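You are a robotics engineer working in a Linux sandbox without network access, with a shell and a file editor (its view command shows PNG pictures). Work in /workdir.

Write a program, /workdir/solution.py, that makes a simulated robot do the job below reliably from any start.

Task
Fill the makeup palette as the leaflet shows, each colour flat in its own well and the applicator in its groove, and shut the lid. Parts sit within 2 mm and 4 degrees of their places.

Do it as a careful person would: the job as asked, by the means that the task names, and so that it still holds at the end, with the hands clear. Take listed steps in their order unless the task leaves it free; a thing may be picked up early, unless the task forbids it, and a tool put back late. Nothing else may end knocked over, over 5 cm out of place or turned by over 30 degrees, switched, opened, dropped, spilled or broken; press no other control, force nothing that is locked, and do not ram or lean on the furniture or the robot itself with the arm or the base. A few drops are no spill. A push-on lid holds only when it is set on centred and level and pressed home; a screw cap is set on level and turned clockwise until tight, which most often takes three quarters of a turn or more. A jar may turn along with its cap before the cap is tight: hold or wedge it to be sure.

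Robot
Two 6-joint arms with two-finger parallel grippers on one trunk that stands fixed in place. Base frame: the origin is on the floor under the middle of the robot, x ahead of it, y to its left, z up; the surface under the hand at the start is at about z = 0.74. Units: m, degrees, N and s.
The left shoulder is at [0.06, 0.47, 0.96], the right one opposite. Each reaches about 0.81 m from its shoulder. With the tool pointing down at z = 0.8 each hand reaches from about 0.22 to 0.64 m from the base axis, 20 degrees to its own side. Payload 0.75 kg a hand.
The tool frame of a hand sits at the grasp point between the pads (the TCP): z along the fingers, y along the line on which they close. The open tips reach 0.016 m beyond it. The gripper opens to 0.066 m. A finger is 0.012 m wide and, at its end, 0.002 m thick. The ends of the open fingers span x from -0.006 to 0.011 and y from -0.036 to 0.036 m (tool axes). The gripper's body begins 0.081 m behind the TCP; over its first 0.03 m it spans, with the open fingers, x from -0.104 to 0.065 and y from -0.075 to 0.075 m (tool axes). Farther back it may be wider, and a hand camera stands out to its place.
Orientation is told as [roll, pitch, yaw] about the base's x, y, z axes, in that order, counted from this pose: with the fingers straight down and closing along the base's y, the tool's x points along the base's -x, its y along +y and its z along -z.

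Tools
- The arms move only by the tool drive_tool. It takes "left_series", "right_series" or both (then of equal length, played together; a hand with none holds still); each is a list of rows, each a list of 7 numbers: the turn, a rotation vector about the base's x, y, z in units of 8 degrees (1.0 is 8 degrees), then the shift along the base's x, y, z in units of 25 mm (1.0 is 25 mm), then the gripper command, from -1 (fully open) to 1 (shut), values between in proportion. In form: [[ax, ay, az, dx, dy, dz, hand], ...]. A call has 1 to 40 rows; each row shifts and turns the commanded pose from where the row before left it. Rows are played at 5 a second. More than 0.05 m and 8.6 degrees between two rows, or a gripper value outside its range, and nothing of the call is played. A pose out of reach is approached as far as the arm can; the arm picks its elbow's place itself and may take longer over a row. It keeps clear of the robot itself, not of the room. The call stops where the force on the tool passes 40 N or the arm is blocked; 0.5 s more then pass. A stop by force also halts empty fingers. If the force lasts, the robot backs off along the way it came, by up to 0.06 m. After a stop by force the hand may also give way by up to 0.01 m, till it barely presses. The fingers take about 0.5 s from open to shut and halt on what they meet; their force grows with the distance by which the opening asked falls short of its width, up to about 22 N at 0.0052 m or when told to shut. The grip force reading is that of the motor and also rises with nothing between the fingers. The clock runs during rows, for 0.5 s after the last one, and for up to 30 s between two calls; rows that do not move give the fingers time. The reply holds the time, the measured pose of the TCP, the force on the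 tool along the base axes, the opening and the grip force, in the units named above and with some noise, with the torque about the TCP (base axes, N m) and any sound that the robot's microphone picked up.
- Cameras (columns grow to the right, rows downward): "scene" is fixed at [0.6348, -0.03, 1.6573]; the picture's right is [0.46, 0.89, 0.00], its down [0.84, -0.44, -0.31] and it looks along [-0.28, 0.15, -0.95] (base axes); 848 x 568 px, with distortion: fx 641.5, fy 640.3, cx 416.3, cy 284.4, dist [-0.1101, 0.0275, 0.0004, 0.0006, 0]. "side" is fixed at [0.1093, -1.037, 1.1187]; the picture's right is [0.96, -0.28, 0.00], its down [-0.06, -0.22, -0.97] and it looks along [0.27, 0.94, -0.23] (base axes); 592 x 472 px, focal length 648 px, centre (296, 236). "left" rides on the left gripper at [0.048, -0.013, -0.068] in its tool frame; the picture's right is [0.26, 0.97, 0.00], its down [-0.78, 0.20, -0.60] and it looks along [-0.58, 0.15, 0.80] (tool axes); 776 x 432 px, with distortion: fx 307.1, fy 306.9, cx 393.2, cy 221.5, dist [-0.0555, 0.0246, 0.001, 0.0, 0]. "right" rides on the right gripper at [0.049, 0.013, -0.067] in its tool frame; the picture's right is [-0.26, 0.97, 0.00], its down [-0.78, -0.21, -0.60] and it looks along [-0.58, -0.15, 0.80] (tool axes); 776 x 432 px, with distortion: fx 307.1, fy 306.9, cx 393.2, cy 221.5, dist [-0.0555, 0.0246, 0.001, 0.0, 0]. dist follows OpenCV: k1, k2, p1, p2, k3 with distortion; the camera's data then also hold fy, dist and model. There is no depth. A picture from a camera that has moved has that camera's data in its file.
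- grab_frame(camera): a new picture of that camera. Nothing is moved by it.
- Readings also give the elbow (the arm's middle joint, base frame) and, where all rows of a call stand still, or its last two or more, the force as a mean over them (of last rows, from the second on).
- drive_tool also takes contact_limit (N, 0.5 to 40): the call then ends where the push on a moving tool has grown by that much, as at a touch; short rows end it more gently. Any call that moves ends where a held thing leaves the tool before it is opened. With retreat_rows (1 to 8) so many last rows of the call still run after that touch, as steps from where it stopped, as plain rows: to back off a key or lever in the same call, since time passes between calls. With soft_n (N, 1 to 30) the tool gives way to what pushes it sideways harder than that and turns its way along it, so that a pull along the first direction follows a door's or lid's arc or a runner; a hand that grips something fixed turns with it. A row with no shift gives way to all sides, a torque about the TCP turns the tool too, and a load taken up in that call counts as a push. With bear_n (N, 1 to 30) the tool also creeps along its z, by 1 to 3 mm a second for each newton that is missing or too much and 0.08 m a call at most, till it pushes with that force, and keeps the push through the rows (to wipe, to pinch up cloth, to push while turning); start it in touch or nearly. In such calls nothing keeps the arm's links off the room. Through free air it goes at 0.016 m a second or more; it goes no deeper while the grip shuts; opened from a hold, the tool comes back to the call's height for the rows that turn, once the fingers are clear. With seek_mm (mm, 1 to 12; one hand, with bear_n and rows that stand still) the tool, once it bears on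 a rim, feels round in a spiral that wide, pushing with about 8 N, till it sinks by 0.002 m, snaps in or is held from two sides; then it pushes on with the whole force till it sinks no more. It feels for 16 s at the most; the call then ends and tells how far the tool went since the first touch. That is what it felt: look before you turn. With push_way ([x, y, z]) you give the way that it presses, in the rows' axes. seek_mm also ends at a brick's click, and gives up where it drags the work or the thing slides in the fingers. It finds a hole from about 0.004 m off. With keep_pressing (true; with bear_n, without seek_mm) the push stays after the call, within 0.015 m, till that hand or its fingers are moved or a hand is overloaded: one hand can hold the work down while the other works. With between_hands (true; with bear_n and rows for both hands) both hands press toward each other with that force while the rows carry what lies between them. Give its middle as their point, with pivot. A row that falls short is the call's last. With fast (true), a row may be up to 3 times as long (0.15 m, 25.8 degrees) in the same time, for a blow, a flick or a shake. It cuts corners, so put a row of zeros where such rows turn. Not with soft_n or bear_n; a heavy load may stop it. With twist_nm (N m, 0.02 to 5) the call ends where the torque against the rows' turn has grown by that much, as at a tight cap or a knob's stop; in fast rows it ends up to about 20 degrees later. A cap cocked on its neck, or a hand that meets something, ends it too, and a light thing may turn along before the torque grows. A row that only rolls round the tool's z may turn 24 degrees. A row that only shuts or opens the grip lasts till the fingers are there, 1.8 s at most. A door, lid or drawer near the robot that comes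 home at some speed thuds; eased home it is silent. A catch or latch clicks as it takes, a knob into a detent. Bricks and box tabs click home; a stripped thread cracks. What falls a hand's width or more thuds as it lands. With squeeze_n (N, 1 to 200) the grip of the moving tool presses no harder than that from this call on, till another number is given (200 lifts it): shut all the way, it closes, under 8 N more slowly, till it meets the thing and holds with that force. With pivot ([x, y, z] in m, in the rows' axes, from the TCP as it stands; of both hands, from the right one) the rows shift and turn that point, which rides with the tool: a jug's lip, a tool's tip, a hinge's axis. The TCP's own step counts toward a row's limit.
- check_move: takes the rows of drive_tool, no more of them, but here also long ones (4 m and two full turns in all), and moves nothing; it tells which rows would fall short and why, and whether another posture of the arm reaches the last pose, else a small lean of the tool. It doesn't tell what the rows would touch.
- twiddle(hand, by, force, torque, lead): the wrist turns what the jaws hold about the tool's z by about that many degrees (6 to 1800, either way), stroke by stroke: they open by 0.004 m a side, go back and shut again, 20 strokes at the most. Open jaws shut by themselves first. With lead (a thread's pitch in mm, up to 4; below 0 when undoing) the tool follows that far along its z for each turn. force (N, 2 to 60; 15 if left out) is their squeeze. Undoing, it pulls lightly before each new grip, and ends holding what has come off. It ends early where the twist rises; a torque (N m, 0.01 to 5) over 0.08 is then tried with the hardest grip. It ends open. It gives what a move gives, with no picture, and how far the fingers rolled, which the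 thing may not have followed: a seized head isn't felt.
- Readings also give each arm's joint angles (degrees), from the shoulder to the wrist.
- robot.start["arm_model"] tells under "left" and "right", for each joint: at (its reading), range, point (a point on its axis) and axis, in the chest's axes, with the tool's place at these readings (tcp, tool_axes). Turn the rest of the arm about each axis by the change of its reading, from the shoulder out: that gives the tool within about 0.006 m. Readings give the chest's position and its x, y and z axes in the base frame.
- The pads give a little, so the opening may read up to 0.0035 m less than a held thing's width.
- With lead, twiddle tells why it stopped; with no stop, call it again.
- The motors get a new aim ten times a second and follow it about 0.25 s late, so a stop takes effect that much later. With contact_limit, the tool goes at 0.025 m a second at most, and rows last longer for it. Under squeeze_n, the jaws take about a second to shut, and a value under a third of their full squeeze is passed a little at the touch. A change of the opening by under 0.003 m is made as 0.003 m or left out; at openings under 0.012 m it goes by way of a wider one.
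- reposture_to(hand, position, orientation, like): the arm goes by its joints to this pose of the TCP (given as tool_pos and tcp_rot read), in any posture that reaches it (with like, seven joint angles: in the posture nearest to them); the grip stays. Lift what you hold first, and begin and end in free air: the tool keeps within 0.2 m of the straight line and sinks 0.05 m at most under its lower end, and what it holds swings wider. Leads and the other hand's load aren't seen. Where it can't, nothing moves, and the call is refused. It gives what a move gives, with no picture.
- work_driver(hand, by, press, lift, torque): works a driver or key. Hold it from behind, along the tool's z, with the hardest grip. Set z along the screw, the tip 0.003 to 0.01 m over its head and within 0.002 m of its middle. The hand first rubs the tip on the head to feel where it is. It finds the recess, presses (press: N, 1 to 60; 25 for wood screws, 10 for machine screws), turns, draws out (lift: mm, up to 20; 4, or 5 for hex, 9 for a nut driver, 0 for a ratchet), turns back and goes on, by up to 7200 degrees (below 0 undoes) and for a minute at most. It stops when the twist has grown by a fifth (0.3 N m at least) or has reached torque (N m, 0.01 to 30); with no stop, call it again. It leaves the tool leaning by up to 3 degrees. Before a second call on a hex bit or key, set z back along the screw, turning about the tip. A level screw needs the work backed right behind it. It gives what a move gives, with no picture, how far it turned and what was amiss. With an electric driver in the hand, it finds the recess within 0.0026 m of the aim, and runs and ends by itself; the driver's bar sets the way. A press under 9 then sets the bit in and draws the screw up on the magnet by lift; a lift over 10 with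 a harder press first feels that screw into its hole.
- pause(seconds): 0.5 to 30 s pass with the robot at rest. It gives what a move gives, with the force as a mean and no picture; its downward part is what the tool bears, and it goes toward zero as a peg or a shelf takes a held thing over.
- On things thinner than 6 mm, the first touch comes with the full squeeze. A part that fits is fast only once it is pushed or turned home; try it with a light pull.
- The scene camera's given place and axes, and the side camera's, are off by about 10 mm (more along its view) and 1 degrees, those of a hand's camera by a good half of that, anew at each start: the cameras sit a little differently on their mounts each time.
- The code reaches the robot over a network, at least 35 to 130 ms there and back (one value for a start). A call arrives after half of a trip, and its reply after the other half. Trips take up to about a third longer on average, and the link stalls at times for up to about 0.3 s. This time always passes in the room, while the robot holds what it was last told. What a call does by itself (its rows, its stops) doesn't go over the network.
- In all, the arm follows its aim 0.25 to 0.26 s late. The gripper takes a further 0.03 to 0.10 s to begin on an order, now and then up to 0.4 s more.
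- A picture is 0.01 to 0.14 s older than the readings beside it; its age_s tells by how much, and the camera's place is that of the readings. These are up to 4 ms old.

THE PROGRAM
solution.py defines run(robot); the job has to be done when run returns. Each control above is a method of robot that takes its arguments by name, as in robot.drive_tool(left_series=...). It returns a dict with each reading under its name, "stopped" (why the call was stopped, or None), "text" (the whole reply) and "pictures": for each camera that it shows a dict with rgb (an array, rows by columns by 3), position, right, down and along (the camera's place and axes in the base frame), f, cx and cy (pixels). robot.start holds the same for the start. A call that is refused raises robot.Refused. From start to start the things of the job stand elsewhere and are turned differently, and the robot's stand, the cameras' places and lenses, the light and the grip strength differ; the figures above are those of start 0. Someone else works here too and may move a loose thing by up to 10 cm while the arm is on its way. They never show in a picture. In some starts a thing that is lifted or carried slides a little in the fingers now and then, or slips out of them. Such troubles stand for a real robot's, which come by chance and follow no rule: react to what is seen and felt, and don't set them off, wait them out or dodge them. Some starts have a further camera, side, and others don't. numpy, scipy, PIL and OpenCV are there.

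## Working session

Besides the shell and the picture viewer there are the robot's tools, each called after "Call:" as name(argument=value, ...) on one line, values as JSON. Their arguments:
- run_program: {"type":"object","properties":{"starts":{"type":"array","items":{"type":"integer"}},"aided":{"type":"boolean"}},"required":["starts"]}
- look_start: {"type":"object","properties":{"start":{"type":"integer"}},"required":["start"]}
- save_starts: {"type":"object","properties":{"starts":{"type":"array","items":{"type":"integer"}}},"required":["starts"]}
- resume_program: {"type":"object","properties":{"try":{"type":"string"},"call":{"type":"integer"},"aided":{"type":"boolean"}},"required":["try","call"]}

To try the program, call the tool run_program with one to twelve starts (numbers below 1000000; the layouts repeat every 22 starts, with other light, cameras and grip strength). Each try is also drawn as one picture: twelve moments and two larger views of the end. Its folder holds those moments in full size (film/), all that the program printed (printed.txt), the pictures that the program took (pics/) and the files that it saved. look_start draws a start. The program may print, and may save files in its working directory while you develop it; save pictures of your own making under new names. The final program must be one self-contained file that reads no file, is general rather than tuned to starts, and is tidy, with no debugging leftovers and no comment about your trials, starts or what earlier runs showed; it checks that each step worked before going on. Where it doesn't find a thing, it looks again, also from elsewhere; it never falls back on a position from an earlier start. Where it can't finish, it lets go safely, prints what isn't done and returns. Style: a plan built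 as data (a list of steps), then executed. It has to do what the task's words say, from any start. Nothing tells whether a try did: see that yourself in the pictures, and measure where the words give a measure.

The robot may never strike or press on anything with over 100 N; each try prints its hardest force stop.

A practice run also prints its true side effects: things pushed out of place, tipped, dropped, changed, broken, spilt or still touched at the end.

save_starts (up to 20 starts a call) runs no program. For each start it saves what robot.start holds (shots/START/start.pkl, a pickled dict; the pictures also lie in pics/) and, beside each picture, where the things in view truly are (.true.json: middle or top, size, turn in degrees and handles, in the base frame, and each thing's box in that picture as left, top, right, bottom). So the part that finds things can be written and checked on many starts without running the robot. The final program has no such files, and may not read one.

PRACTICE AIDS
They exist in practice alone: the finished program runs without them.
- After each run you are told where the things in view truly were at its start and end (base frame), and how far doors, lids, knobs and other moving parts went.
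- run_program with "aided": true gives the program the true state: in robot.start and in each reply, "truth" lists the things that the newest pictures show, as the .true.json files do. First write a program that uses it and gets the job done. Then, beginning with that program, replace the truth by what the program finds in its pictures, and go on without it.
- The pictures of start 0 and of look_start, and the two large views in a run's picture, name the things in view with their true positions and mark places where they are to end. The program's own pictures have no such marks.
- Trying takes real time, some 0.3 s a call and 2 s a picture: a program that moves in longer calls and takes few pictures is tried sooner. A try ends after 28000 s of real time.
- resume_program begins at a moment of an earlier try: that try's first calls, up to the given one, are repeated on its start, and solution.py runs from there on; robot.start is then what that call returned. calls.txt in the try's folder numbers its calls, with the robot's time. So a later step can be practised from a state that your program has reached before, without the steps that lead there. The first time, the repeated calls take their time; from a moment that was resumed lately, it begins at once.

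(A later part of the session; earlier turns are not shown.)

```bash
cd /workdir; wc -l src/*.py dev/*.py; cat src/a_geometry.py src/b_things.py
```

```text
    78 src/a_geometry.py
    62 src/b_things.py
   303 src/c_vision.py
   169 src/d_arm.py
   184 src/e_sight.py
   103 src/f_routes.py
   152 src/g_job.py
    34 dev/base.py
    24 dev/colstat.py
    29 dev/e1.py
    18 dev/e2.py
    35 dev/e3.py
    51 dev/e4.py
    18 dev/e5.py
    33 dev/e6.py
    33 dev/e7.py
     8 dev/e8.py
    35 dev/geo.py
    37 dev/hook.py
    28 dev/kin.py
    25 dev/lib.py
    15 dev/mont.py
    65 dev/t1.py
    44 dev/t2.py
    29 dev/t3.py
     8 dev/t4.py
    56 dev/t5.py
    19 dev/t6.py
    32 dev/t7.py
    24 dev/t8.py
    15 dev/t9.py
    25 dev/u1.py
    15 dev/u2.py
    16 dev/u3.py
    24 dev/u4.py
    17 dev/u5.py
    23 dev/u6.py
    47 dev/u7.py
    13 dev/u8.py
    11 dev/u9.py
    37 dev/v0.py
    21 dev/w1.py
    16 dev/w2.py
  2031 total
"""Fills the makeup palette as its leaflet shows and shuts the lid.

Lengths are in millimetres and angles in degrees; poses are 4 x 4 matrices.
"""
import copy
from collections import namedtuple
from functools import partial
from itertools import product

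import cv2
import numpy as np
from numpy.linalg import inv, norm
from scipy.spatial.transform import Rotation


# ---------------------------------------------------------------- poses

def pose(position=(0, 0, 0), rotation=np.eye(3)):
    matrix = np.eye(4)
    matrix[:3, :3], matrix[:3, 3] = rotation, position
    return matrix


def rot_z(angle):
    c, s = np.cos(np.radians(angle)), np.sin(np.radians(angle))
    return np.array([[c, -s, 0], [s, c, 0], [0, 0, 1]])


def rot_y(angle):
    c, s = np.cos(np.radians(angle)), np.sin(np.radians(angle))
    return np.array([[c, 0, s], [0, 1, 0], [-s, 0, c]])


def turned(vector):
    return Rotation.from_rotvec(vector, degrees=True).as_matrix()


def turn_of(rotation):
    return Rotation.from_matrix(rotation).as_rotvec(degrees=True)


def carry(frame, points):
    return np.asarray(points, float) @ frame[:3, :3].T + frame[:3, 3]


def nudge(step, pivot=(0, 0, 0)):
    """The motion that shifts by step[:3] and turns by step[3:] about the pivot."""
    rotation = turned(step[3:])
    return pose(np.asarray(step[:3]) + pivot - rotation @ pivot, rotation)


def step_of(motion):
    return np.r_[motion[:3, 3], turn_of(motion[:3, :3])]


def yaw_of(frame):
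    return np.degrees(np.arctan2(frame[1, 0], frame[0, 0]))


def lean_of(frame):
    return np.degrees(np.arccos(np.clip(frame[2, 2], -1, 1)))


def wrap(angle, period=360):
    return (angle + period / 2) % period - period / 2


def grid(*axes):
    return np.stack(np.meshgrid(*axes, indexing="ij"), -1).reshape(-1, len(axes)).astype(float)


def unit(vectors):
    return vectors / np.maximum(np.linalg.norm(vectors, axis=-1, keepdims=True), 1e-9)


def jacobian(function, at):
    value = function(at)
    return np.stack([(function(at + step) - value) / 0.01 for step in 0.01 * np.eye(len(at))], 1)


# ---------------------------------------------------------------- the things of the job
# The palette's frame lies in the middle of its top face: x to the right, y toward the hinge.
# A part's frame lies in the middle of its top face, x along its longer side.

TABLE, WORK_MIDDLE = 740.0, (470.0, 0.0)
PALETTE_HALF, PALETTE_HEIGHT, PALETTE_COLOUR = (94.7, 70.9), 14.0, (204, 172, 159)
HINGE_Y, LID_RISE, LID_LENGTH, LID_OPEN = 72.0, 2.0, 146.0, 113.0
PART_HEIGHT, RIM_WIDTH, WELL_DEPTH, WELL_PLAY = 8.0, 0.7, 5.0, 0.65
RAIL_LEVEL = TABLE + 24

ROUND, OBLONG, STICK = (13.0, 13.0), (22.0, 13.0), (50.0, 4.0)

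# The leaflet, in its order: name, half sizes, middle of the well, colour in white light.
LEAFLET = [
    ("white", ROUND, (-68, 44), (255, 255, 255)),
    ("yellow", ROUND, (-32, 44), (250, 212, 62)),
    ("orange", ROUND, (4, 44), (199, 107, 47)),
    ("red", ROUND, (-68, 8), (168, 58, 53)),
    ("purple", ROUND, (-32, 8), (107, 66, 140)),
    ("blue", ROUND, (4, 8), (55, 91, 164)),
    ("green", ROUND, (-68, -28), (73, 153, 83)),
    ("brown", ROUND, (-32, -28), (82, 58, 43)),
    ("black", ROUND, (4, -28), (51, 51, 51)),
    ("highlighter", OBLONG, (58, 44), (255, 245, 205)),
    ("blusher", OBLONG, (58, 8), (255, 168, 203)),
    ("bronzer", OBLONG, (58, -28), (165, 108, 67)),
    ("applicator", STICK, (0, -56.5), (50, 50, 50)),
]


class Part:
    def __init__(self, name, half, well, colour):
        self.name, self.half, self.colour = name, half, np.array(colour, float)
        self.well = pose((*well, 0))
        self.seat = pose((*well, PART_HEIGHT - WELL_DEPTH))
        self.pose = None        # where it was last seen, in the base frame
        self.seated = None      # its pose in the palette's frame, once it lies in its well

    def outline(self, grow=0.0, spacing=2.5):
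        return outline(np.add(self.half, grow), self.half == ROUND, spacing)

    def hull(self, grow=0.0):
        rim = self.outline(grow)[0]
        return np.vstack([rim + (0, 0, grow), rim - (0, 0, PART_HEIGHT + grow)])


def outline(half, is_round=False, spacing=2.5, corner=2.0):
    """Points round a circle or a rectangle, and their outward normals."""
    if is_round:
        angles = np.linspace(0, 2 * np.pi, int(2 * np.pi * half[0] / spacing), endpoint=False)
        normals = np.c_[np.cos(angles), np.sin(angles), 0 * angles]
        return normals * half[0], normals
    points, normals = [], []
    for quarter in range(4):
        out, along = rot_z(90 * quarter).T[:2]
        span = half[1 - quarter % 2] - corner
        steps = np.linspace(-span, span, int(2 * span / spacing) + 2)
        points.append(out * half[quarter % 2] + np.outer(steps, along))
        normals.append(np.tile(out, (len(steps), 1)))
    return np.vstack(points), np.vstack(normals)
```

```bash
cd /workdir; cat src/c_vision.py
```

```text
# ---------------------------------------------------------------- pictures

Edges = namedtuple("Edges", "points tangents colours")    # the colour rises toward the left of the tangent
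Fit = namedtuple("Fit", "pose support count information")

DARKER, BLUER = -unit(np.ones(3)), unit(np.array([0.1, -0.3, 0.95]))


def edges(points, tangents, colour):
    return Edges(points, np.broadcast_to(tangents, points.shape), np.broadcast_to(colour, points.shape))


def joined(pieces):
    return Edges(*map(np.vstack, zip(*pieces)))


def sample(image, pixels):
    flat = pixels.reshape(-1, pixels.shape[-2], 2).astype(np.float32)
    pieces = [cv2.remap(image, flat[i:i + 30000], None, cv2.INTER_LINEAR) for i in range(0, len(flat), 30000)]
    return np.concatenate(pieces).reshape(pixels.shape[:-1] + image.shape[2:])


def tint(rgb):
    """Brightness, redness and blueness on a log scale."""
    logs = np.log(np.maximum(rgb, 0) + 8)
    return np.stack([logs.mean(-1), logs[..., 0] - logs[..., 1], logs[..., 2] - logs[..., 1]], -1)


def stated_pose(picture):
    u, _, v = np.linalg.svd(np.array([picture["right"], picture["down"], picture["along"]], float).T)
    return pose(1000 * np.asarray(picture["position"]), u @ v)


class View:
    """A picture with its camera's pose and a mask of the pixels that nothing known hides."""

    def __init__(self, picture, camera_pose, gain=np.ones(3)):
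        self.pose, self.gain = camera_pose, gain
        self.rgb = cv2.GaussianBlur(np.asarray(picture["rgb"], np.float32), (0, 0), 0.7) * np.float32(gain)
        self.focal = np.array([picture["f"], picture.get("fy", picture["f"])], float)
        self.centre = np.array([picture["cx"], picture["cy"]], float)
        self.distortion = np.array(picture.get("dist", np.zeros(5)), float)
        self.free = np.pad(np.ones(np.subtract(self.rgb.shape[:2], 6), np.float32), 3)

    def project(self, frame, points):
        seen = carry(inv(self.pose) @ frame, points)
        x, y = np.moveaxis(seen[..., :2] / np.maximum(seen[..., 2:], 1), -1, 0)
        k1, k2, p1, p2, k3 = self.distortion
        r = np.minimum(x * x + y * y, 2.5)
        scale = 1 + r * (k1 + r * (k2 + r * k3))
        shear = np.where(r < 2.5, 2 * (p1 * y + p2 * x), 0)
        return np.stack([x * (scale + shear) + p2 * r, y * (scale + shear) + p1 * r], -1) * self.focal + self.centre

    def eye(self, frame):
        return carry(inv(frame), self.pose[:3, 3])

    def hiding(self, frame, hulls, margin=4):
        """The same view with the outlines of these convex bodies masked."""
        view = copy.copy(self)
        view.free = self.free.copy()
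        for hull in hulls:
            corners = cv2.convexHull(np.clip(self.project(frame, hull), -9000, 9000).round().astype(np.int32))
            cv2.fillConvexPoly(view.free, corners, 0)
            cv2.polylines(view.free, [corners], True, 0, 2 * margin)
        return view

    def colour_at(self, frame, points):
        pixels = self.project(frame, points)[None]
        shown = sample(self.free, pixels)[0] > 0.99
        return np.median(sample(self.rgb, pixels)[0][shown], 0) if shown.sum() >= 4 else None

    def from_above(self, centre, half, cell):
        """The picture laid onto the level plane through centre: colours, mask and each cell's place."""
        steps = np.arange(-half, half + cell / 2, cell)
        places = (grid(steps, steps, [0]) + centre).reshape(len(steps), len(steps), 3)
        pixels = self.project(np.eye(4), places)
        return sample(self.rgb, pixels), sample(self.free, pixels), places

    def across(self, frame, model):
        """Where the edges fall in the picture, and their normals there."""
        pixels = self.project(frame, model.points)
        along = unit(self.project(frame, model.points + 0.1 * model.tangents) - pixels)
        return pixels, np.c_[along[:, 1], -along[:, 0]]

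    def find_edges(self, frame, model, reach):
        """Looks across each edge for its step of colour: pixels, normals, strengths, and which are in sight."""
        pixels, normals = self.across(frame, model)
        offsets = np.arange(-reach - 1, reach + 1.1, 0.5)
        lines = pixels[:, None] + offsets[:, None] * normals[:, None]
        colours, free = sample(self.rgb, lines), sample(self.free, lines)
        levels = (colours * model.colours[:, None]).sum(2)
        steps = (levels[:, 2:] - levels[:, :-2]) / (norm(colours, axis=2).max(1)[:, None] + 20)
        steps, offsets = steps * (free[:, 1:-1] > 0.99), offsets[1:-1]
        is_peak = steps[:, 1:-1] >= np.maximum(steps[:, :-2], steps[:, 2:])
        best = (is_peak * (steps * np.exp(-0.5 * (offsets / reach) ** 2))[:, 1:-1]).argmax(1) + 1
        before, peak, after = (steps[np.arange(len(best)), best + i] for i in (-1, 0, 1))
        in_sight = free[:, abs(np.arange(free.shape[1]) - free.shape[1] // 2) <= 4].min(1) > 0.99
        clear = in_sight & (peak >= np.maximum(before, after)) & (peak > 0.012)
        offset = offsets[best] + clear * 0.25 * (after - before) / np.maximum(2 * peak - before - after, 1e-9)
        return pixels + offset[:, None] * normals, normals, clear * np.clip(peak / 0.04, 0, 1), in_sight


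def fit_edges(views, start, spread, reaches=(6, 3, 3), pivot=(0, 0, 0)):
    """Moves a frame, by about spread at most, till its edges match the pictures.

    views maps each View to a function that gives the edges to be seen from an eye point."""
    step, stiffness = np.zeros(6), np.diag(1 / np.square(spread))
    for reach in reaches:
        frame = start @ nudge(step, pivot)
        models = [model(view.eye(frame)) for view, model in views.items()]
        found = [view.find_edges(frame, seen, reach) for view, seen in zip(views, models)]
        hits, normals, strength, in_sight = map(np.concatenate, zip(*found))

        def misses(trial):
            moved = start @ nudge(trial, pivot)
            pixels = np.vstack([view.project(moved, seen.points) for view, seen in zip(views, models)])
            return np.where(in_sight, ((pixels - hits) * normals).sum(1), 0)

        slopes = jacobian(misses, step)
        for _ in range(5):
            miss = misses(step)
            weighted = slopes.T * (2 * strength / (1 + (5 * miss / reach) ** 2))
            step = step - np.linalg.solve(weighted @ slopes + stiffness, weighted @ miss + stiffness @ step)
    matched = (strength > 0) & (abs(misses(step)) < 1.2)
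    return Fit(start @ nudge(step, pivot), matched.sum() / max(in_sight.sum(), 1), int(matched.sum()), weighted @ slopes)


def likely_poses(view, frames, model, shifts, blur, count):
    """Tries every frame at every shift and returns the few, well apart, at which the edges agree best."""
    logs = cv2.GaussianBlur(np.log(view.rgb + 10), (0, 0), blur)
    slopes = [cv2.Sobel(logs, -1, *axis) * view.free[..., None] * (blur / 8) for axis in ((1, 0), (0, 1))]
    scores = []
    for frame in frames:
        seen = model(view.eye(frame))
        seen = Edges(*(field[::1 + len(field) // 200] for field in seen))
        normals, pixels = view.across(frame, seen)[1], view.project(frame, seen.points + shifts[:, None])
        rise = sum((sample(slope, pixels) * seen.colours).sum(2) * normals[:, i] for i, slope in enumerate(slopes))
        scores.append(np.tanh(rise / 0.08).sum(1))
    scores, chosen = np.array(scores), []
    for _ in range(count):
        i, j = np.unravel_index(scores.argmax(), scores.shape)
        chosen.append(frames[i] @ pose(shifts[j]))
        alike = [abs(wrap(yaw_of(frame) - yaw_of(frames[i]))) < 10 for frame in frames]
        scores[np.ix_(alike, norm(shifts - shifts[j], axis=1) < 7)] = -np.inf
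    return chosen


# ---------------------------------------------------------------- what the fingers, parts and palette look like

def finger_edges(width, _eye):
    """The outline of both fingertips as the hand's camera sees it, in the tool frame."""
    lines = [((13.6, 12.8, -10.5), (8.3, 1.7, 15.5), 12), ((9.1, 0, 15.5), (-1.5, 0, 15.5), 8),
             ((-1.5, 0, 15.5), (-14.3, 3.45, -20.5), 16)]
    pieces = []
    for side in (1, -1):
        for start, end, count in lines:
            points = np.linspace(start, end, count + 4)[2:-2] + (0, width / 2, 0)
            pieces.append(edges(points * (1, side, 1), unit(np.subtract(end, start)) * (side, 1, side), DARKER))
    return joined(pieces)


def finger_hulls(width):
    blade = [(9.1, 0, 15.5), (8.3, 2, 15.5), (-1.5, 0, 15.5), (-1.5, 2, 15.5),
             (21, 5, -40), (20, 25.5, -40), (-21, 5.3, -40), (-21, 25.5, -40)]
    root = np.vstack([grid((-21, 22), (5, 30), [-38]), grid((-24, 32), (6, 32), (-46, -56))])
    return [(np.array(hull) + (0, width / 2, 0)) * (1, side, 1) for hull in (blade, root) for side in (1, -1)]


def left_of(normals):
    return np.cross((0, 0, 1), normals)


def part_edges(part, eye):
    if part.half == STICK:
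        return applicator_edges(eye)
    level = part.colour.mean()
    points, normals = part.outline(-RIM_WIDTH if level < 250 else -0.2, 2.0)    # white merges with the bright rim
    return edges(points, left_of(normals), unit(part.colour - level + 0.05 * (level - 150)))


def silhouette(middle, half, radius, eye, count):
    """Points and tangents round a box with rounded edges as it is seen from eye."""
    toward = unit(eye - middle)
    aside = unit(np.cross(toward, (1, 0, 0)))
    angles = np.radians(np.arange(7.5, 375, 15))[:, None]
    normals = np.cos(angles) * aside + np.sin(angles) * np.cross(toward, aside)
    corners = middle + np.sign(normals) * np.subtract(half, radius) + radius * normals
    way = np.r_[0, np.cumsum(norm(np.diff(corners, axis=0), axis=1))]
    marks = np.linspace(0, way[-1], count, endpoint=False)
    points, ahead = (np.stack([np.interp(marks + on, way, axis) for axis in corners.T], 1) for on in (0, 0.05))
    return points, unit(ahead - points)


def applicator_edges(eye):
    """The outline of the black handle and the two white tips, without their joints and their shaded undersides."""
    pieces = []
    for middle, half, radius, colour in ((0, 34, 1.5, DARKER), (-42, 8, 3.2, -DARKER), (42, 8, 3.2, -DARKER)):
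        points, tangents = silhouette((middle, 0, -4), (half, 4, 4), radius, eye, 30)
        lit = np.cross(tangents, unit(eye - points))[:, 2] > -0.3
        used = lit & (abs(abs(points[:, 0]) - 34) > 3)
        pieces.append(edges(points[used], tangents[used], colour))
    return joined(pieces)


def palette_edges(parts, eye):
    """The palette's rim, its empty wells and the parts that lie in the others."""
    points, normals = outline(PALETTE_HALF, spacing=4, corner=8)
    pieces = [edges(points[normals[:, 1] < 0.5], left_of(normals[normals[:, 1] < 0.5]), BLUER)]
    for part in parts:
        if part.seated is not None:
            seen = part_edges(part, carry(inv(part.seated), eye))
            pieces.append(edges(carry(part.seated, seen.points), seen.tangents @ part.seated[:3, :3].T, seen.colours))
            continue
        points, normals = part.outline(WELL_PLAY)
        points = carry(part.well, points)
        facing = (unit(points - eye) * normals).sum(1)
        wall, brim = facing > 0.15, facing < -0.3       # the far side shows its wall, the near side its brim
        points = points - np.outer(wall, (0, 0, 0.8)) + 0.55 * brim[:, None] * normals
        pieces.append(edges(points[wall | brim], left_of(normals[wall | brim]), DARKER))
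    return joined(pieces)


# ---------------------------------------------------------------- finding things

def colour_distance(rgb, colour):
    wanted = tint(colour)
    slack = 0.09 + 0.2 * norm(wanted[..., 1:], axis=-1, keepdims=True)
    return norm((tint(rgb) - wanted) / np.where([True, False, False], 0.4, slack), axis=-1)


def peaks(scores, places, count, apart):
    """The indices of the highest scores, of which no two lie closer than apart."""
    scores, chosen = scores.copy(), []
    for _ in range(count):
        index = np.unravel_index(scores.argmax(), scores.shape)
        chosen.append((index, scores[index]))
        scores[..., norm(places - places[index[-2:]], axis=2) < apart] = -np.inf
    return chosen


def part_guesses(view, part, centre, radius, count=3, cell=1.5):
    """Level poses within radius of centre at which a patch has the part's colour and shape."""
    rgb, free, places = view.from_above(centre, radius + part.half[0] + 6, cell)
    ground = np.float32(cv2.medianBlur(np.uint8(np.clip(rgb, 0, 255)), 37))
    stands_out = np.clip(colour_distance(rgb, ground) / 0.6 - 0.3, 0, 1) * free

    def likeness(colour):
        return np.float32(np.exp(-0.25 * colour_distance(rgb, colour) ** 2) * stands_out)

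    def patch(yaw, half, at=0.0):
        steps = cell * np.arange(-(part.half[0] + 6) // cell, (part.half[0] + 6) // cell + 1.5)
        x, y, _ = abs(grid(steps, steps, [0]) @ rot_z(yaw) - (at, 0, 0)).T
        beyond = np.hypot(x, y) - half[0] if half == ROUND else np.maximum(x - half[0], y - half[1])
        inside, around = beyond < -1, (beyond > 1) & (beyond < 5)
        return np.float32(inside / inside.sum() - around / around.sum()).reshape(len(steps), -1)

    body = likeness(part.colour)
    yaws = {ROUND: [0], OBLONG: range(0, 180, 10), STICK: range(0, 180, 4)}[part.half]
    if part.half == STICK:
        tips = likeness(np.array([225.0, 222, 215]))
        scores = [np.minimum(*(cv2.filter2D(tips, -1, patch(yaw, (7.5, 4), end)) for end in (-42.5, 42.5)))
                  + cv2.filter2D(body, -1, patch(yaw, (35, 4))) for yaw in yaws]
    else:
        scores = [cv2.filter2D(body, -1, patch(yaw, part.half)) for yaw in yaws]
    scores = np.where(norm(places - centre, axis=2) <= radius, np.array(scores), 0)
    return [pose(places[index[1:]], rot_z(yaws[index[0]]))
            for index, score in peaks(scores, places, count, 12) if score > 0.12]


def has_colour(view, part, frame):
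    """Whether the face at this pose is more like the part than like any other of its shape."""
    seen = view.colour_at(frame, grid(*(np.linspace(-0.6 * half, 0.6 * half, 7) for half in part.half), [0]))
    if seen is None:
        return False
    rivals = [colour_distance(seen, np.array(colour, float)) for _, half, _, colour in LEAFLET if half == part.half]
    return colour_distance(seen, part.colour) <= min(min(rivals) + 1e-6, 3.5)


def find_part(view, part, centre, radius):
    """The part's pose, taken to be level, within radius of centre; None where the view doesn't show it."""
    close = norm(view.pose[:3, 3] - centre) < 400
    for guess in part_guesses(view, part, centre, radius):
        spread = (15, 15, 12, 0.3, 0.3, 8) if close else (5, 5, 0.1, 0.1, 0.1, 8)
        fit = fit_edges({view: partial(part_edges, part)}, guess, spread, (10, 6, 3, 3) if close else (3, 2))
        whole = len(part_edges(part, view.eye(fit.pose)).points)
        if fit.support > 0.6 and fit.count > 0.4 * whole and has_colour(view, part, fit.pose):
            return fit.pose
    return None


def palette_guesses(view, parts, centre, radius):
    """Poses of the palette, turned any way, on the most rose-coloured areas within radius of centre."""
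    rgb, free, places = view.from_above(centre, radius, 4.0)
    _, red, blue = np.moveaxis(tint(rgb), -1, 0)
    usable = (free > 0.99) & (rgb.max(2) > 0.6 * np.median(rgb.max(2)[free > 0.99]))
    rose = np.float32(np.clip(red + blue - np.median((red + blue)[usable]), 0, 0.12) * usable)
    shifts = grid(np.arange(-24, 25, 4), np.arange(-24, 25, 4), [0])
    cell = norm(view.pose[:3, 3] - centre) / view.focal[0]
    for index, _ in peaks(cv2.GaussianBlur(rose, (0, 0), 11), places, 3, 90):
        frames = [pose(places[index], rot_z(yaw)) for yaw in range(0, 360, 5)]
        yield likely_poses(view, frames, partial(palette_edges, parts), shifts, 2.2 / cell, 4)
```

```bash
cd /workdir; cat src/d_arm.py src/e_sight.py
```

```text
# ---------------------------------------------------------------- the arms

UPPER_ARM, FOREARM, HAND, BEND = 305.94, 300.0, 199.7, 11.31
JOINT_LOW, JOINT_HIGH = np.array([-160, -90, 25, -160, 12, -172]), np.array([160, 69.5, 165, 160, 122, 172])
FRICTION_BAND = np.array([0.27, 0.8, 0.5, 0.2, 0.2, 0.2])
POINTING_DOWN = np.diag([-1.0, 1, -1])
TIP = np.array([3.8, 0, 15.5])
FULL_OPENING = 66.0


TUNE = dict(rest=2, gain=0.65)


class Mishap(Exception):
    """A step didn't work out, but may be tried again."""


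class Arm:
    """One arm. Joint angles are those that the motors read; tool poses are the true ones, as far as known."""

    def __init__(self, robot, name):
        self.robot, self.name, self.reading = robot, name, robot.start
        self.side = 1 if name == "right" else -1
        self.shoulder = np.array([60.0, -470 * self.side, 960])
        self.errors = np.zeros(15)      # the shoulder's shift and turn, the joints' offsets, the camera's turn
        self.stated_mount = inv(self.read_pose()) @ stated_pose(robot.start["pictures"][name])
        self.mount = self.stated_mount
        self.command, self.grip = None, -1.0
        self.sag, self.stuck = np.array([0, -1, -0.5, 0, 0, 0]), np.zeros(6, bool)

    def forward(self, joints):
        base, shoulder, elbow, twist, pitch, roll = joints
        upper = rot_z(self.side * base) @ rot_y(shoulder + BEND)
        fore = upper @ rot_y(elbow - BEND)
        hand = fore @ rot_z(self.side * twist) @ rot_y(pitch) @ rot_z(self.side * roll)
        return pose(self.shoulder + UPPER_ARM * upper[:, 2] + FOREARM * fore[:, 2] + HAND * hand[:, 2], hand)

    def inverse(self, tool):
        x, y, z = wrist = tool[:3, 3] - HAND * tool[:3, 2] - self.shoulder
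        span = np.clip(norm(wrist), 50, UPPER_ARM + FOREARM - 0.01)
        base = np.degrees(np.arctan2(y, x))
        shoulder = np.degrees(np.arctan2(np.hypot(x, y), z)
                              - np.arccos((UPPER_ARM ** 2 + span ** 2 - FOREARM ** 2) / (2 * UPPER_ARM * span))) - BEND
        elbow = np.degrees(np.arccos((span ** 2 - UPPER_ARM ** 2 - FOREARM ** 2) / (2 * UPPER_ARM * FOREARM))) + BEND
        hand = (rot_z(base) @ rot_y(shoulder + elbow)).T @ tool[:3, :3]
        twist, pitch, roll = np.degrees([np.arctan2(hand[1, 2], hand[0, 2]), np.arccos(np.clip(hand[2, 2], -1, 1)),
                                         np.arctan2(hand[2, 1], -hand[2, 0])])
        return np.array([self.side * base, shoulder, elbow, self.side * twist, pitch, self.side * roll])

    def tool_at(self, joints, errors=None):
        errors = self.errors if errors is None else errors
        return nudge(errors[:6], self.shoulder) @ self.forward(joints + errors[6:12])

    def camera_at(self, joints, errors=None):
        errors = self.errors if errors is None else errors
        return self.tool_at(joints, errors) @ nudge(np.r_[0, 0, 0, errors[12:]], TIP) @ self.mount

    def joints_for(self, tool):
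        return self.inverse(inv(nudge(self.errors[:6], self.shoulder)) @ tool) - self.errors[6:12]

    def read_pose(self):
        turn = Rotation.from_euler("xyz", self.reading[self.name + "_tcp_rot"], degrees=True).as_matrix()
        return pose(1000 * np.asarray(self.reading[self.name + "_tool_pos"]), turn @ POINTING_DOWN)

    @property
    def joints(self):
        return self.inverse(self.read_pose())

    @property
    def tool(self):
        return self.tool_at(self.joints)

    @property
    def width(self):
        return 1000 * self.reading[self.name + "_width"]

    def anchor(self):
        """Rows are steps from the commanded pose, which no reading tells: this sets it to a known one."""
        self.command, self.way = self.forward(self.joints + self.sag), np.zeros(6)
        angles = Rotation.from_matrix(self.command[:3, :3] @ POINTING_DOWN).as_euler("xyz", degrees=True)
        self.reading = self.robot.reposture_to(hand=self.name, position=list(self.command[:3, 3] / 1000),
                                               orientation=list(angles),
                                               like=list(self.reading[self.name + "_joint angles"]))

    def play(self, rows, **options):
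        for first in range(0, len(rows), 40):
            self.reading = self.robot.drive_tool(**{self.name + "_series": rows[first:first + 40]}, **options)
            if self.reading["stopped"]:
                self.command = None
                raise Mishap(f"the {self.name} arm was stopped: {self.reading['stopped']}")

    def rows_to(self, joints):
        goal = self.forward(joints)
        turn, shift = turn_of(goal[:3, :3] @ self.command[:3, :3].T), goal[:3, 3] - self.command[:3, 3]
        count = int(max(norm(turn) / 8.3, norm(shift) / 48)) + 1
        self.command = goal
        return [[*(turn / 8 / count), *(shift / 25 / count), self.grip]] * count

    def line(self, start, end, stride=24):
        """Joint angles that take the fingertips straight from one pose to another, slower toward both ends."""
        first, last = self.joints_for(start), self.joints_for(end)
        tips = carry(start, TIP), carry(end, TIP)
        size = max(norm(tips[1] - tips[0]) / stride, abs(last - first).max() / 6)
        path = []
        for share in 0.5 - 0.5 * np.cos(np.linspace(0, np.pi, int(np.ceil(1.6 * size + 2 * size ** 0.5)) + 1)[1:]):
            tool = self.tool_at(first + share * (last - first))
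            path.append(self.joints_for(pose(tips[0] + share * (tips[1] - tips[0]) - carry(tool, TIP)) @ tool))
        return path

    def can_follow(self, path):
        low, high = np.minimum(JOINT_LOW, self.joints - 1), np.maximum(JOINT_HIGH, self.joints + 1)
        return np.all((path >= low) & (path <= high)) and abs(np.diff([self.joints, *path], axis=0)).max() < 20

    def follow(self, path):
        """Goes through these joint angles, each joint's command leading by its friction."""
        if self.command is None:
            self.anchor()
        rows, previous = [], self.joints
        for joints in path:
            self.way = np.where(abs(joints - previous) > 0.02, np.sign(joints - previous), self.way)
            rows += self.rows_to(joints + self.sag + self.way * FRICTION_BAND)
            previous = joints
        self.play(rows + self.rest(1))
        short = previous - self.joints
        if abs(short).max() > 4:
            self.command = None
            raise Mishap(f"the {self.name} arm fell short")
        self.sag = np.clip(self.sag + 0.6 * short, -2.5, 2.5)

    def go_straight(self, goal, stride=24):
        self.follow(self.line(self.tool, goal, stride))

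    def creep(self, point, step):
        """A small step of a point on the tool, made with the three upper joints, which slip less than the wrist."""
        start = self.joints
        slopes = jacobian(lambda upper: carry(self.tool_at(np.r_[upper, start[3:]]), point), start[:3])
        change = np.linalg.solve(slopes, step)
        if step[2] <= 0 and change[1] < 0:      # turning the shoulder back would shake the whole arm
            change = np.insert(np.linalg.solve(slopes[:2, ::2], step[:2]), 1, 0)
        change = np.r_[change * (abs(change) * norm(slopes, axis=0) > 0.3), 0, 0, 0]
        way = np.where(change == 0, self.way, np.sign(change))
        push = np.maximum(TUNE['gain'] * abs(change), 0.1 * (self.stuck & (way == self.way))) * np.sign(change)
        aim = self.inverse(self.command) + push + 0.75 * (way - self.way) * FRICTION_BAND
        self.play(self.rows_to(aim) + self.rest(TUNE['rest']))
        self.way, self.stuck = way, (change != 0) & (abs(self.joints - start) < 0.03)

    def sink(self, point, goal, tolerance, gate):
        """Lowers a point on the tool to the goal; from gate above it on, only while it is within tolerance sideways."""
        lowest, idle = np.inf, 0
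        for _ in range(40):
            missing = goal - carry(self.tool, point)
            aligned, height = norm(missing[:2]) < tolerance, -missing[2]
            dbg('sink', missing, level=2)
            idle = 0 if height < lowest - 0.3 else idle + aligned
            lowest = min(lowest, height) if idle == 0 else lowest
            if (height < 0.5 and norm(missing[:2]) < 1.5 * tolerance) or idle > 5:
                break
            drop = np.clip(height, 0, max(1.3, 0.5 * (height - gate))) if aligned or height > gate + 1.5 else 0
            self.creep(point, np.r_[missing[:2], -drop])
        return missing

    def rest(self, count):
        return [[0, 0, 0, 0, 0, 0, self.grip]] * count

    def open_to(self, width, **options):
        self.grip = float(np.clip(1 - 2 * width / FULL_OPENING, -1, 1))
        self.play(self.rest(4), **options)


# ---------------------------------------------------------------- where things truly are

ARM_DOUBT = np.r_[1, 1, 1, 0.2, 0.2, 0.2, 1, 1, 1, 2, 2, 2, 0.4, 0.4, 0.4]
LOOK_DOUBT = np.array([0.25, 0.25, 0.25, 0.12, 0.12, 0.12])

Shot = namedtuple("Shot", "arm picture joints width")


class Calibration:
    """A Kalman filter over the errors of both arms and the poses of the palette and of one part."""

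    def __init__(self, arms):
        self.arms, self.frames, self.doubts = arms, {}, {}
        self.slots = {"left": np.r_[0:15], "right": np.r_[15:30], "palette": np.r_[30:36], "part": np.r_[36:42]}
        self.covariance = np.diag(np.r_[ARM_DOUBT, ARM_DOUBT, np.ones(12)] ** 2)

    def expect(self, name, frame, doubt):
        """Forgets what was known of this thing's pose."""
        slot = self.slots[name]
        self.covariance[slot] = self.covariance[:, slot] = 0
        self.covariance[slot, slot], self.frames[name], self.doubts[name] = np.square(doubt), frame, doubt

    def loosen(self, name, doubt):
        self.covariance[self.slots[name], self.slots[name]] += np.square(doubt)

    def learn(self, shot, name, fit, depth_doubt):
        """Takes in a pose that was fitted to a hand's picture. One that is far off means that the thing has moved."""
        arm, used = shot.arm, np.r_[self.slots[shot.arm.name], self.slots[name]]
        seen = inv(arm.camera_at(shot.joints)) @ fit.pose
        ray = np.r_[inv(seen)[:3, 3], 0, 0, 0] * depth_doubt
        noise = inv(fit.information + 1e-4 * np.eye(6)) + np.diag(LOOK_DOUBT ** 2) + np.outer(ray, ray)

        def mismatch(step):
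            camera = arm.camera_at(shot.joints, arm.errors + step[:15])
            return step_of(inv(self.frames[name] @ nudge(step[15:])) @ camera @ seen)

        def linearised():
            slopes = np.zeros((6, len(self.covariance)))
            slopes[:, used] = jacobian(mismatch, np.zeros(21))
            return slopes, mismatch(np.zeros(21))

        slopes, miss = linearised()
        if miss @ np.linalg.solve(slopes @ self.covariance @ slopes.T + noise, miss) > 40:
            dbg('moved', name, miss)
            self.expect(name, self.frames[name] @ nudge(miss * (1, 1, 0, 0, 0, 1)), self.doubts[name])
            slopes, miss = linearised()
        gain = self.covariance @ slopes.T @ inv(slopes @ self.covariance @ slopes.T + noise)
        change, kept = -gain @ miss, np.eye(len(gain)) - gain @ slopes
        self.covariance = kept @ self.covariance @ kept.T + gain @ noise @ gain.T
        for each in self.arms:
            each.errors = each.errors + change[self.slots[each.name]]
        for each, frame in self.frames.items():
            self.frames[each] = frame @ nudge(change[self.slots[each]])
        return arm.camera_at(shot.joints) @ seen


def fit_mount(shots):
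    """The camera's pose on the gripper, from pictures of the fingers at several openings; None if they don't show."""
    arm, shifts = shots[0].arm, grid(*[np.arange(-14, 15, 2)] * 2, np.arange(-12, 13, 4))
    views = {View(shot.picture, arm.stated_mount): partial(finger_edges, shot.width) for shot in shots}
    guesses = [guess for view, model in views.items() for guess in likely_poses(view, [np.eye(4)], model, shifts, 3, 2)]
    fits = [fit_edges(views, guess, (4, 4, 4, 0.6, 0.6, 0.6), (10, 8, 5, 3, 3), TIP) for guess in guesses]
    best = max(fits, key=lambda fit: fit.count)
    dbg('mount', [round(f.support, 2) for f in fits], step_of(best.pose))
    return inv(best.pose) @ arm.stated_mount if best.support > 0.6 else None


def levelled(frame, height):
    return pose((*frame[:2, 3], height), rot_z(yaw_of(frame)))


def apart(one, other):
    return norm((one - other)[:2, 3])


class Sight:
    """Takes the pictures and keeps what they have shown."""

    def __init__(self, robot, arms, parts):
        self.robot, self.parts, self.calibration = robot, parts, Calibration(arms)
        self.scene_pose = stated_pose(robot.start["pictures"]["scene"])
        self.gains = {}
        self.palette = None

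    def shoot(self, arm):
        picture = self.robot.grab_frame(camera=arm.name)["pictures"][arm.name]
        return Shot(arm, picture, arm.inverse(stated_pose(picture) @ inv(arm.stated_mount)), arm.width)

    def view(self, shot, hidden=()):
        """The view of a hand's camera without the fingers and without these further bodies in the tool frame."""
        view = View(shot.picture, shot.arm.camera_at(shot.joints), self.gains.get(shot.arm.name, np.ones(3)))
        return view.hiding(shot.arm.tool_at(shot.joints), [*finger_hulls(shot.width), *hidden])

    def balance(self, camera, view, palette):
        """The palette's known colour tells each camera's colour cast."""
        seen = view.colour_at(palette, grid(np.arange(-86, 30, 36), (-46, -10, 26, 62), [0]))
        if camera not in self.gains and seen is not None:
            self.gains[camera] = view.gain * PALETTE_COLOUR / seen

    def best_palette(self, view, guesses, spread, reaches):
        fits = [fit_edges({view: partial(palette_edges, self.parts)}, guess, spread, reaches) for guess in guesses]
        best = max(fits, key=lambda fit: fit.count * fit.support ** 2)
        dbg('palette fit', round(best.support, 2), best.count, level=2)
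        return best if best.support > 0.78 and best.count > 70 else None

    def expect_palette(self, frame):
        self.palette = levelled(frame, TABLE + PALETTE_HEIGHT)
        self.calibration.expect("palette", self.palette, (20, 20, 0.3, 0.1, 0.1, 3))

    def scene_view(self, register=False):
        """A view from the scene camera, set right by the palette; finds the palette in it if it can."""
        picture = self.robot.grab_frame(camera="scene")["pictures"]["scene"]
        view = View(picture, self.scene_pose)
        spread = (10, 10, 15, 1, 1, 5) if self.palette is None or register else (10, 10, 1, 0.2, 0.2, 5)
        searches = palette_guesses(view, self.parts, np.array([*WORK_MIDDLE, TABLE + PALETTE_HEIGHT]), 350)
        fit = next(filter(None, (self.best_palette(view, guesses, spread, (4, 3, 2)) for guesses in searches)), None)
        if fit:
            self.balance("scene", view, fit.pose)
            if self.palette is None or apart(fit.pose, self.palette) > (45 if register else 6):
                register = self.palette is None
                self.expect_palette(fit.pose)
            if register:
                self.scene_pose = self.palette @ inv(fit.pose) @ self.scene_pose
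        return View(picture, self.scene_pose, self.gains.get("scene", np.ones(3))), fit is not None

    def see_palette(self, shot, hidden=()):
        """Fits the palette where it is expected, else farther and farther round that."""
        view, expected = self.view(shot, hidden), self.palette
        fit = self.best_palette(view, [expected], (4, 4, 4, 1.5, 1.5, 1.5), (8, 5, 3, 3))
        for reach, swing in ((45, 9), (120, 24)):
            if not fit:
                frames = [expected @ pose(rotation=rot_z(yaw)) for yaw in range(-swing, swing + 1, 3)]
                shifts = grid(*[np.arange(-reach, reach + 1, 3)] * 2, [0])
                guesses = likely_poses(view, frames, partial(palette_edges, self.parts), shifts, 3.5, 5)
                fit = self.best_palette(view, guesses, (10, 10, 10, 3, 3, 3), (10, 6, 6, 3, 3))
        if not fit:
            raise Mishap("the palette is not where it was")
        self.balance(shot.arm.name, view, fit.pose)
        self.calibration.loosen("palette", (0.2, 0.2, 0, 0, 0, 0.1))
        self.palette = self.calibration.learn(shot, "palette", fit, 0.002)
        dbg('palette', round(fit.support, 2), fit.count, step_of(inv(expected) @ self.palette))

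    def see_part(self, shot, part, first):
        """Finds a part that lies at or near where it is expected."""
        view, expected = self.view(shot), part.pose
        finds = (find_part(view, part, expected[:3, 3], radius) for radius in (20, 120))
        found = next((frame for frame in finds if frame is not None), None)
        if found is None:
            part.pose = None
            raise Mishap(f"the {part.name} is not where it was")
        on_rails = abs(found[2, 3] - RAIL_LEVEL) < 5 and abs(expected[2, 3] - RAIL_LEVEL) < 5
        if first:
            start = levelled(found, RAIL_LEVEL if on_rails else found[2, 3])
            self.calibration.expect("part", start, (20, 20, 0.4 if on_rails else 10, 0.3, 0.3, 20))
        start = pose(found[:3, 3], rot_z(yaw_of(self.calibration.frames["part"]) if part.half == ROUND
                                         else yaw_of(found) + 180 * round(wrap(yaw_of(self.calibration.frames["part"]) - yaw_of(found)) / 180)))
        fit = fit_edges({view: partial(part_edges, part)}, start, (5, 5, 5, 1, 1, 3), (3, 3))
        seen = self.calibration.learn(shot, "part", fit, 0.012)
        part.pose = levelled(self.calibration.frames["part"], self.calibration.frames["part"][2, 3])
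        dbg('part', part.name, round(fit.support, 2), 'found', step_of(inv(expected) @ found)[:3], 'residual', step_of(inv(part.pose) @ seen), 'z', part.pose[2, 3])

    def see_held(self, shot, part, expected):
        """The held part's pose in the tool frame. It may have slid and swung, but the pads keep it in their middle."""
        tool, view = shot.arm.tool_at(shot.joints), self.view(shot)
        across = abs(expected[1, :3]) > 0.7
        spread = np.r_[np.where(across, 0.3, (4, 4, 2)), np.where(across, 3, 0.5)]
        starts = [tool @ expected]
        for guess in part_guesses(view, part, starts[0][:3, 3], 15, 1, 1.0):
            starts.append(pose((guess - starts[0])[:3, 3]) @ starts[0])
        fits = [fit_edges({view: partial(part_edges, part)}, start, spread, (10, 6, 3, 3)) for start in starts]
        best = max(fits, key=lambda fit: fit.count)
        dbg('held', round(best.support, 2), best.count, step_of(inv(tool @ expected) @ best.pose))
        if best.support < 0.55 or not has_colour(view, part, best.pose):
            raise Mishap(f"the {part.name} doesn't show between the fingers")
        return inv(tool) @ best.pose

    def see_seated(self, shot, part):
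        """How far the part is off its seat, as a shift and a turn; None if it isn't there."""
        view, seat = self.view(shot), self.palette @ part.seat
        fit = fit_edges({view: partial(part_edges, part)}, seat, (3, 3, 3, 6, 6, 3), (10, 6, 3, 3))
        dbg('seated', part.name, round(fit.support, 2), fit.count, step_of(inv(seat) @ fit.pose))
        return step_of(inv(seat) @ fit.pose) if fit.support > 0.6 and has_colour(view, part, fit.pose) else None
```

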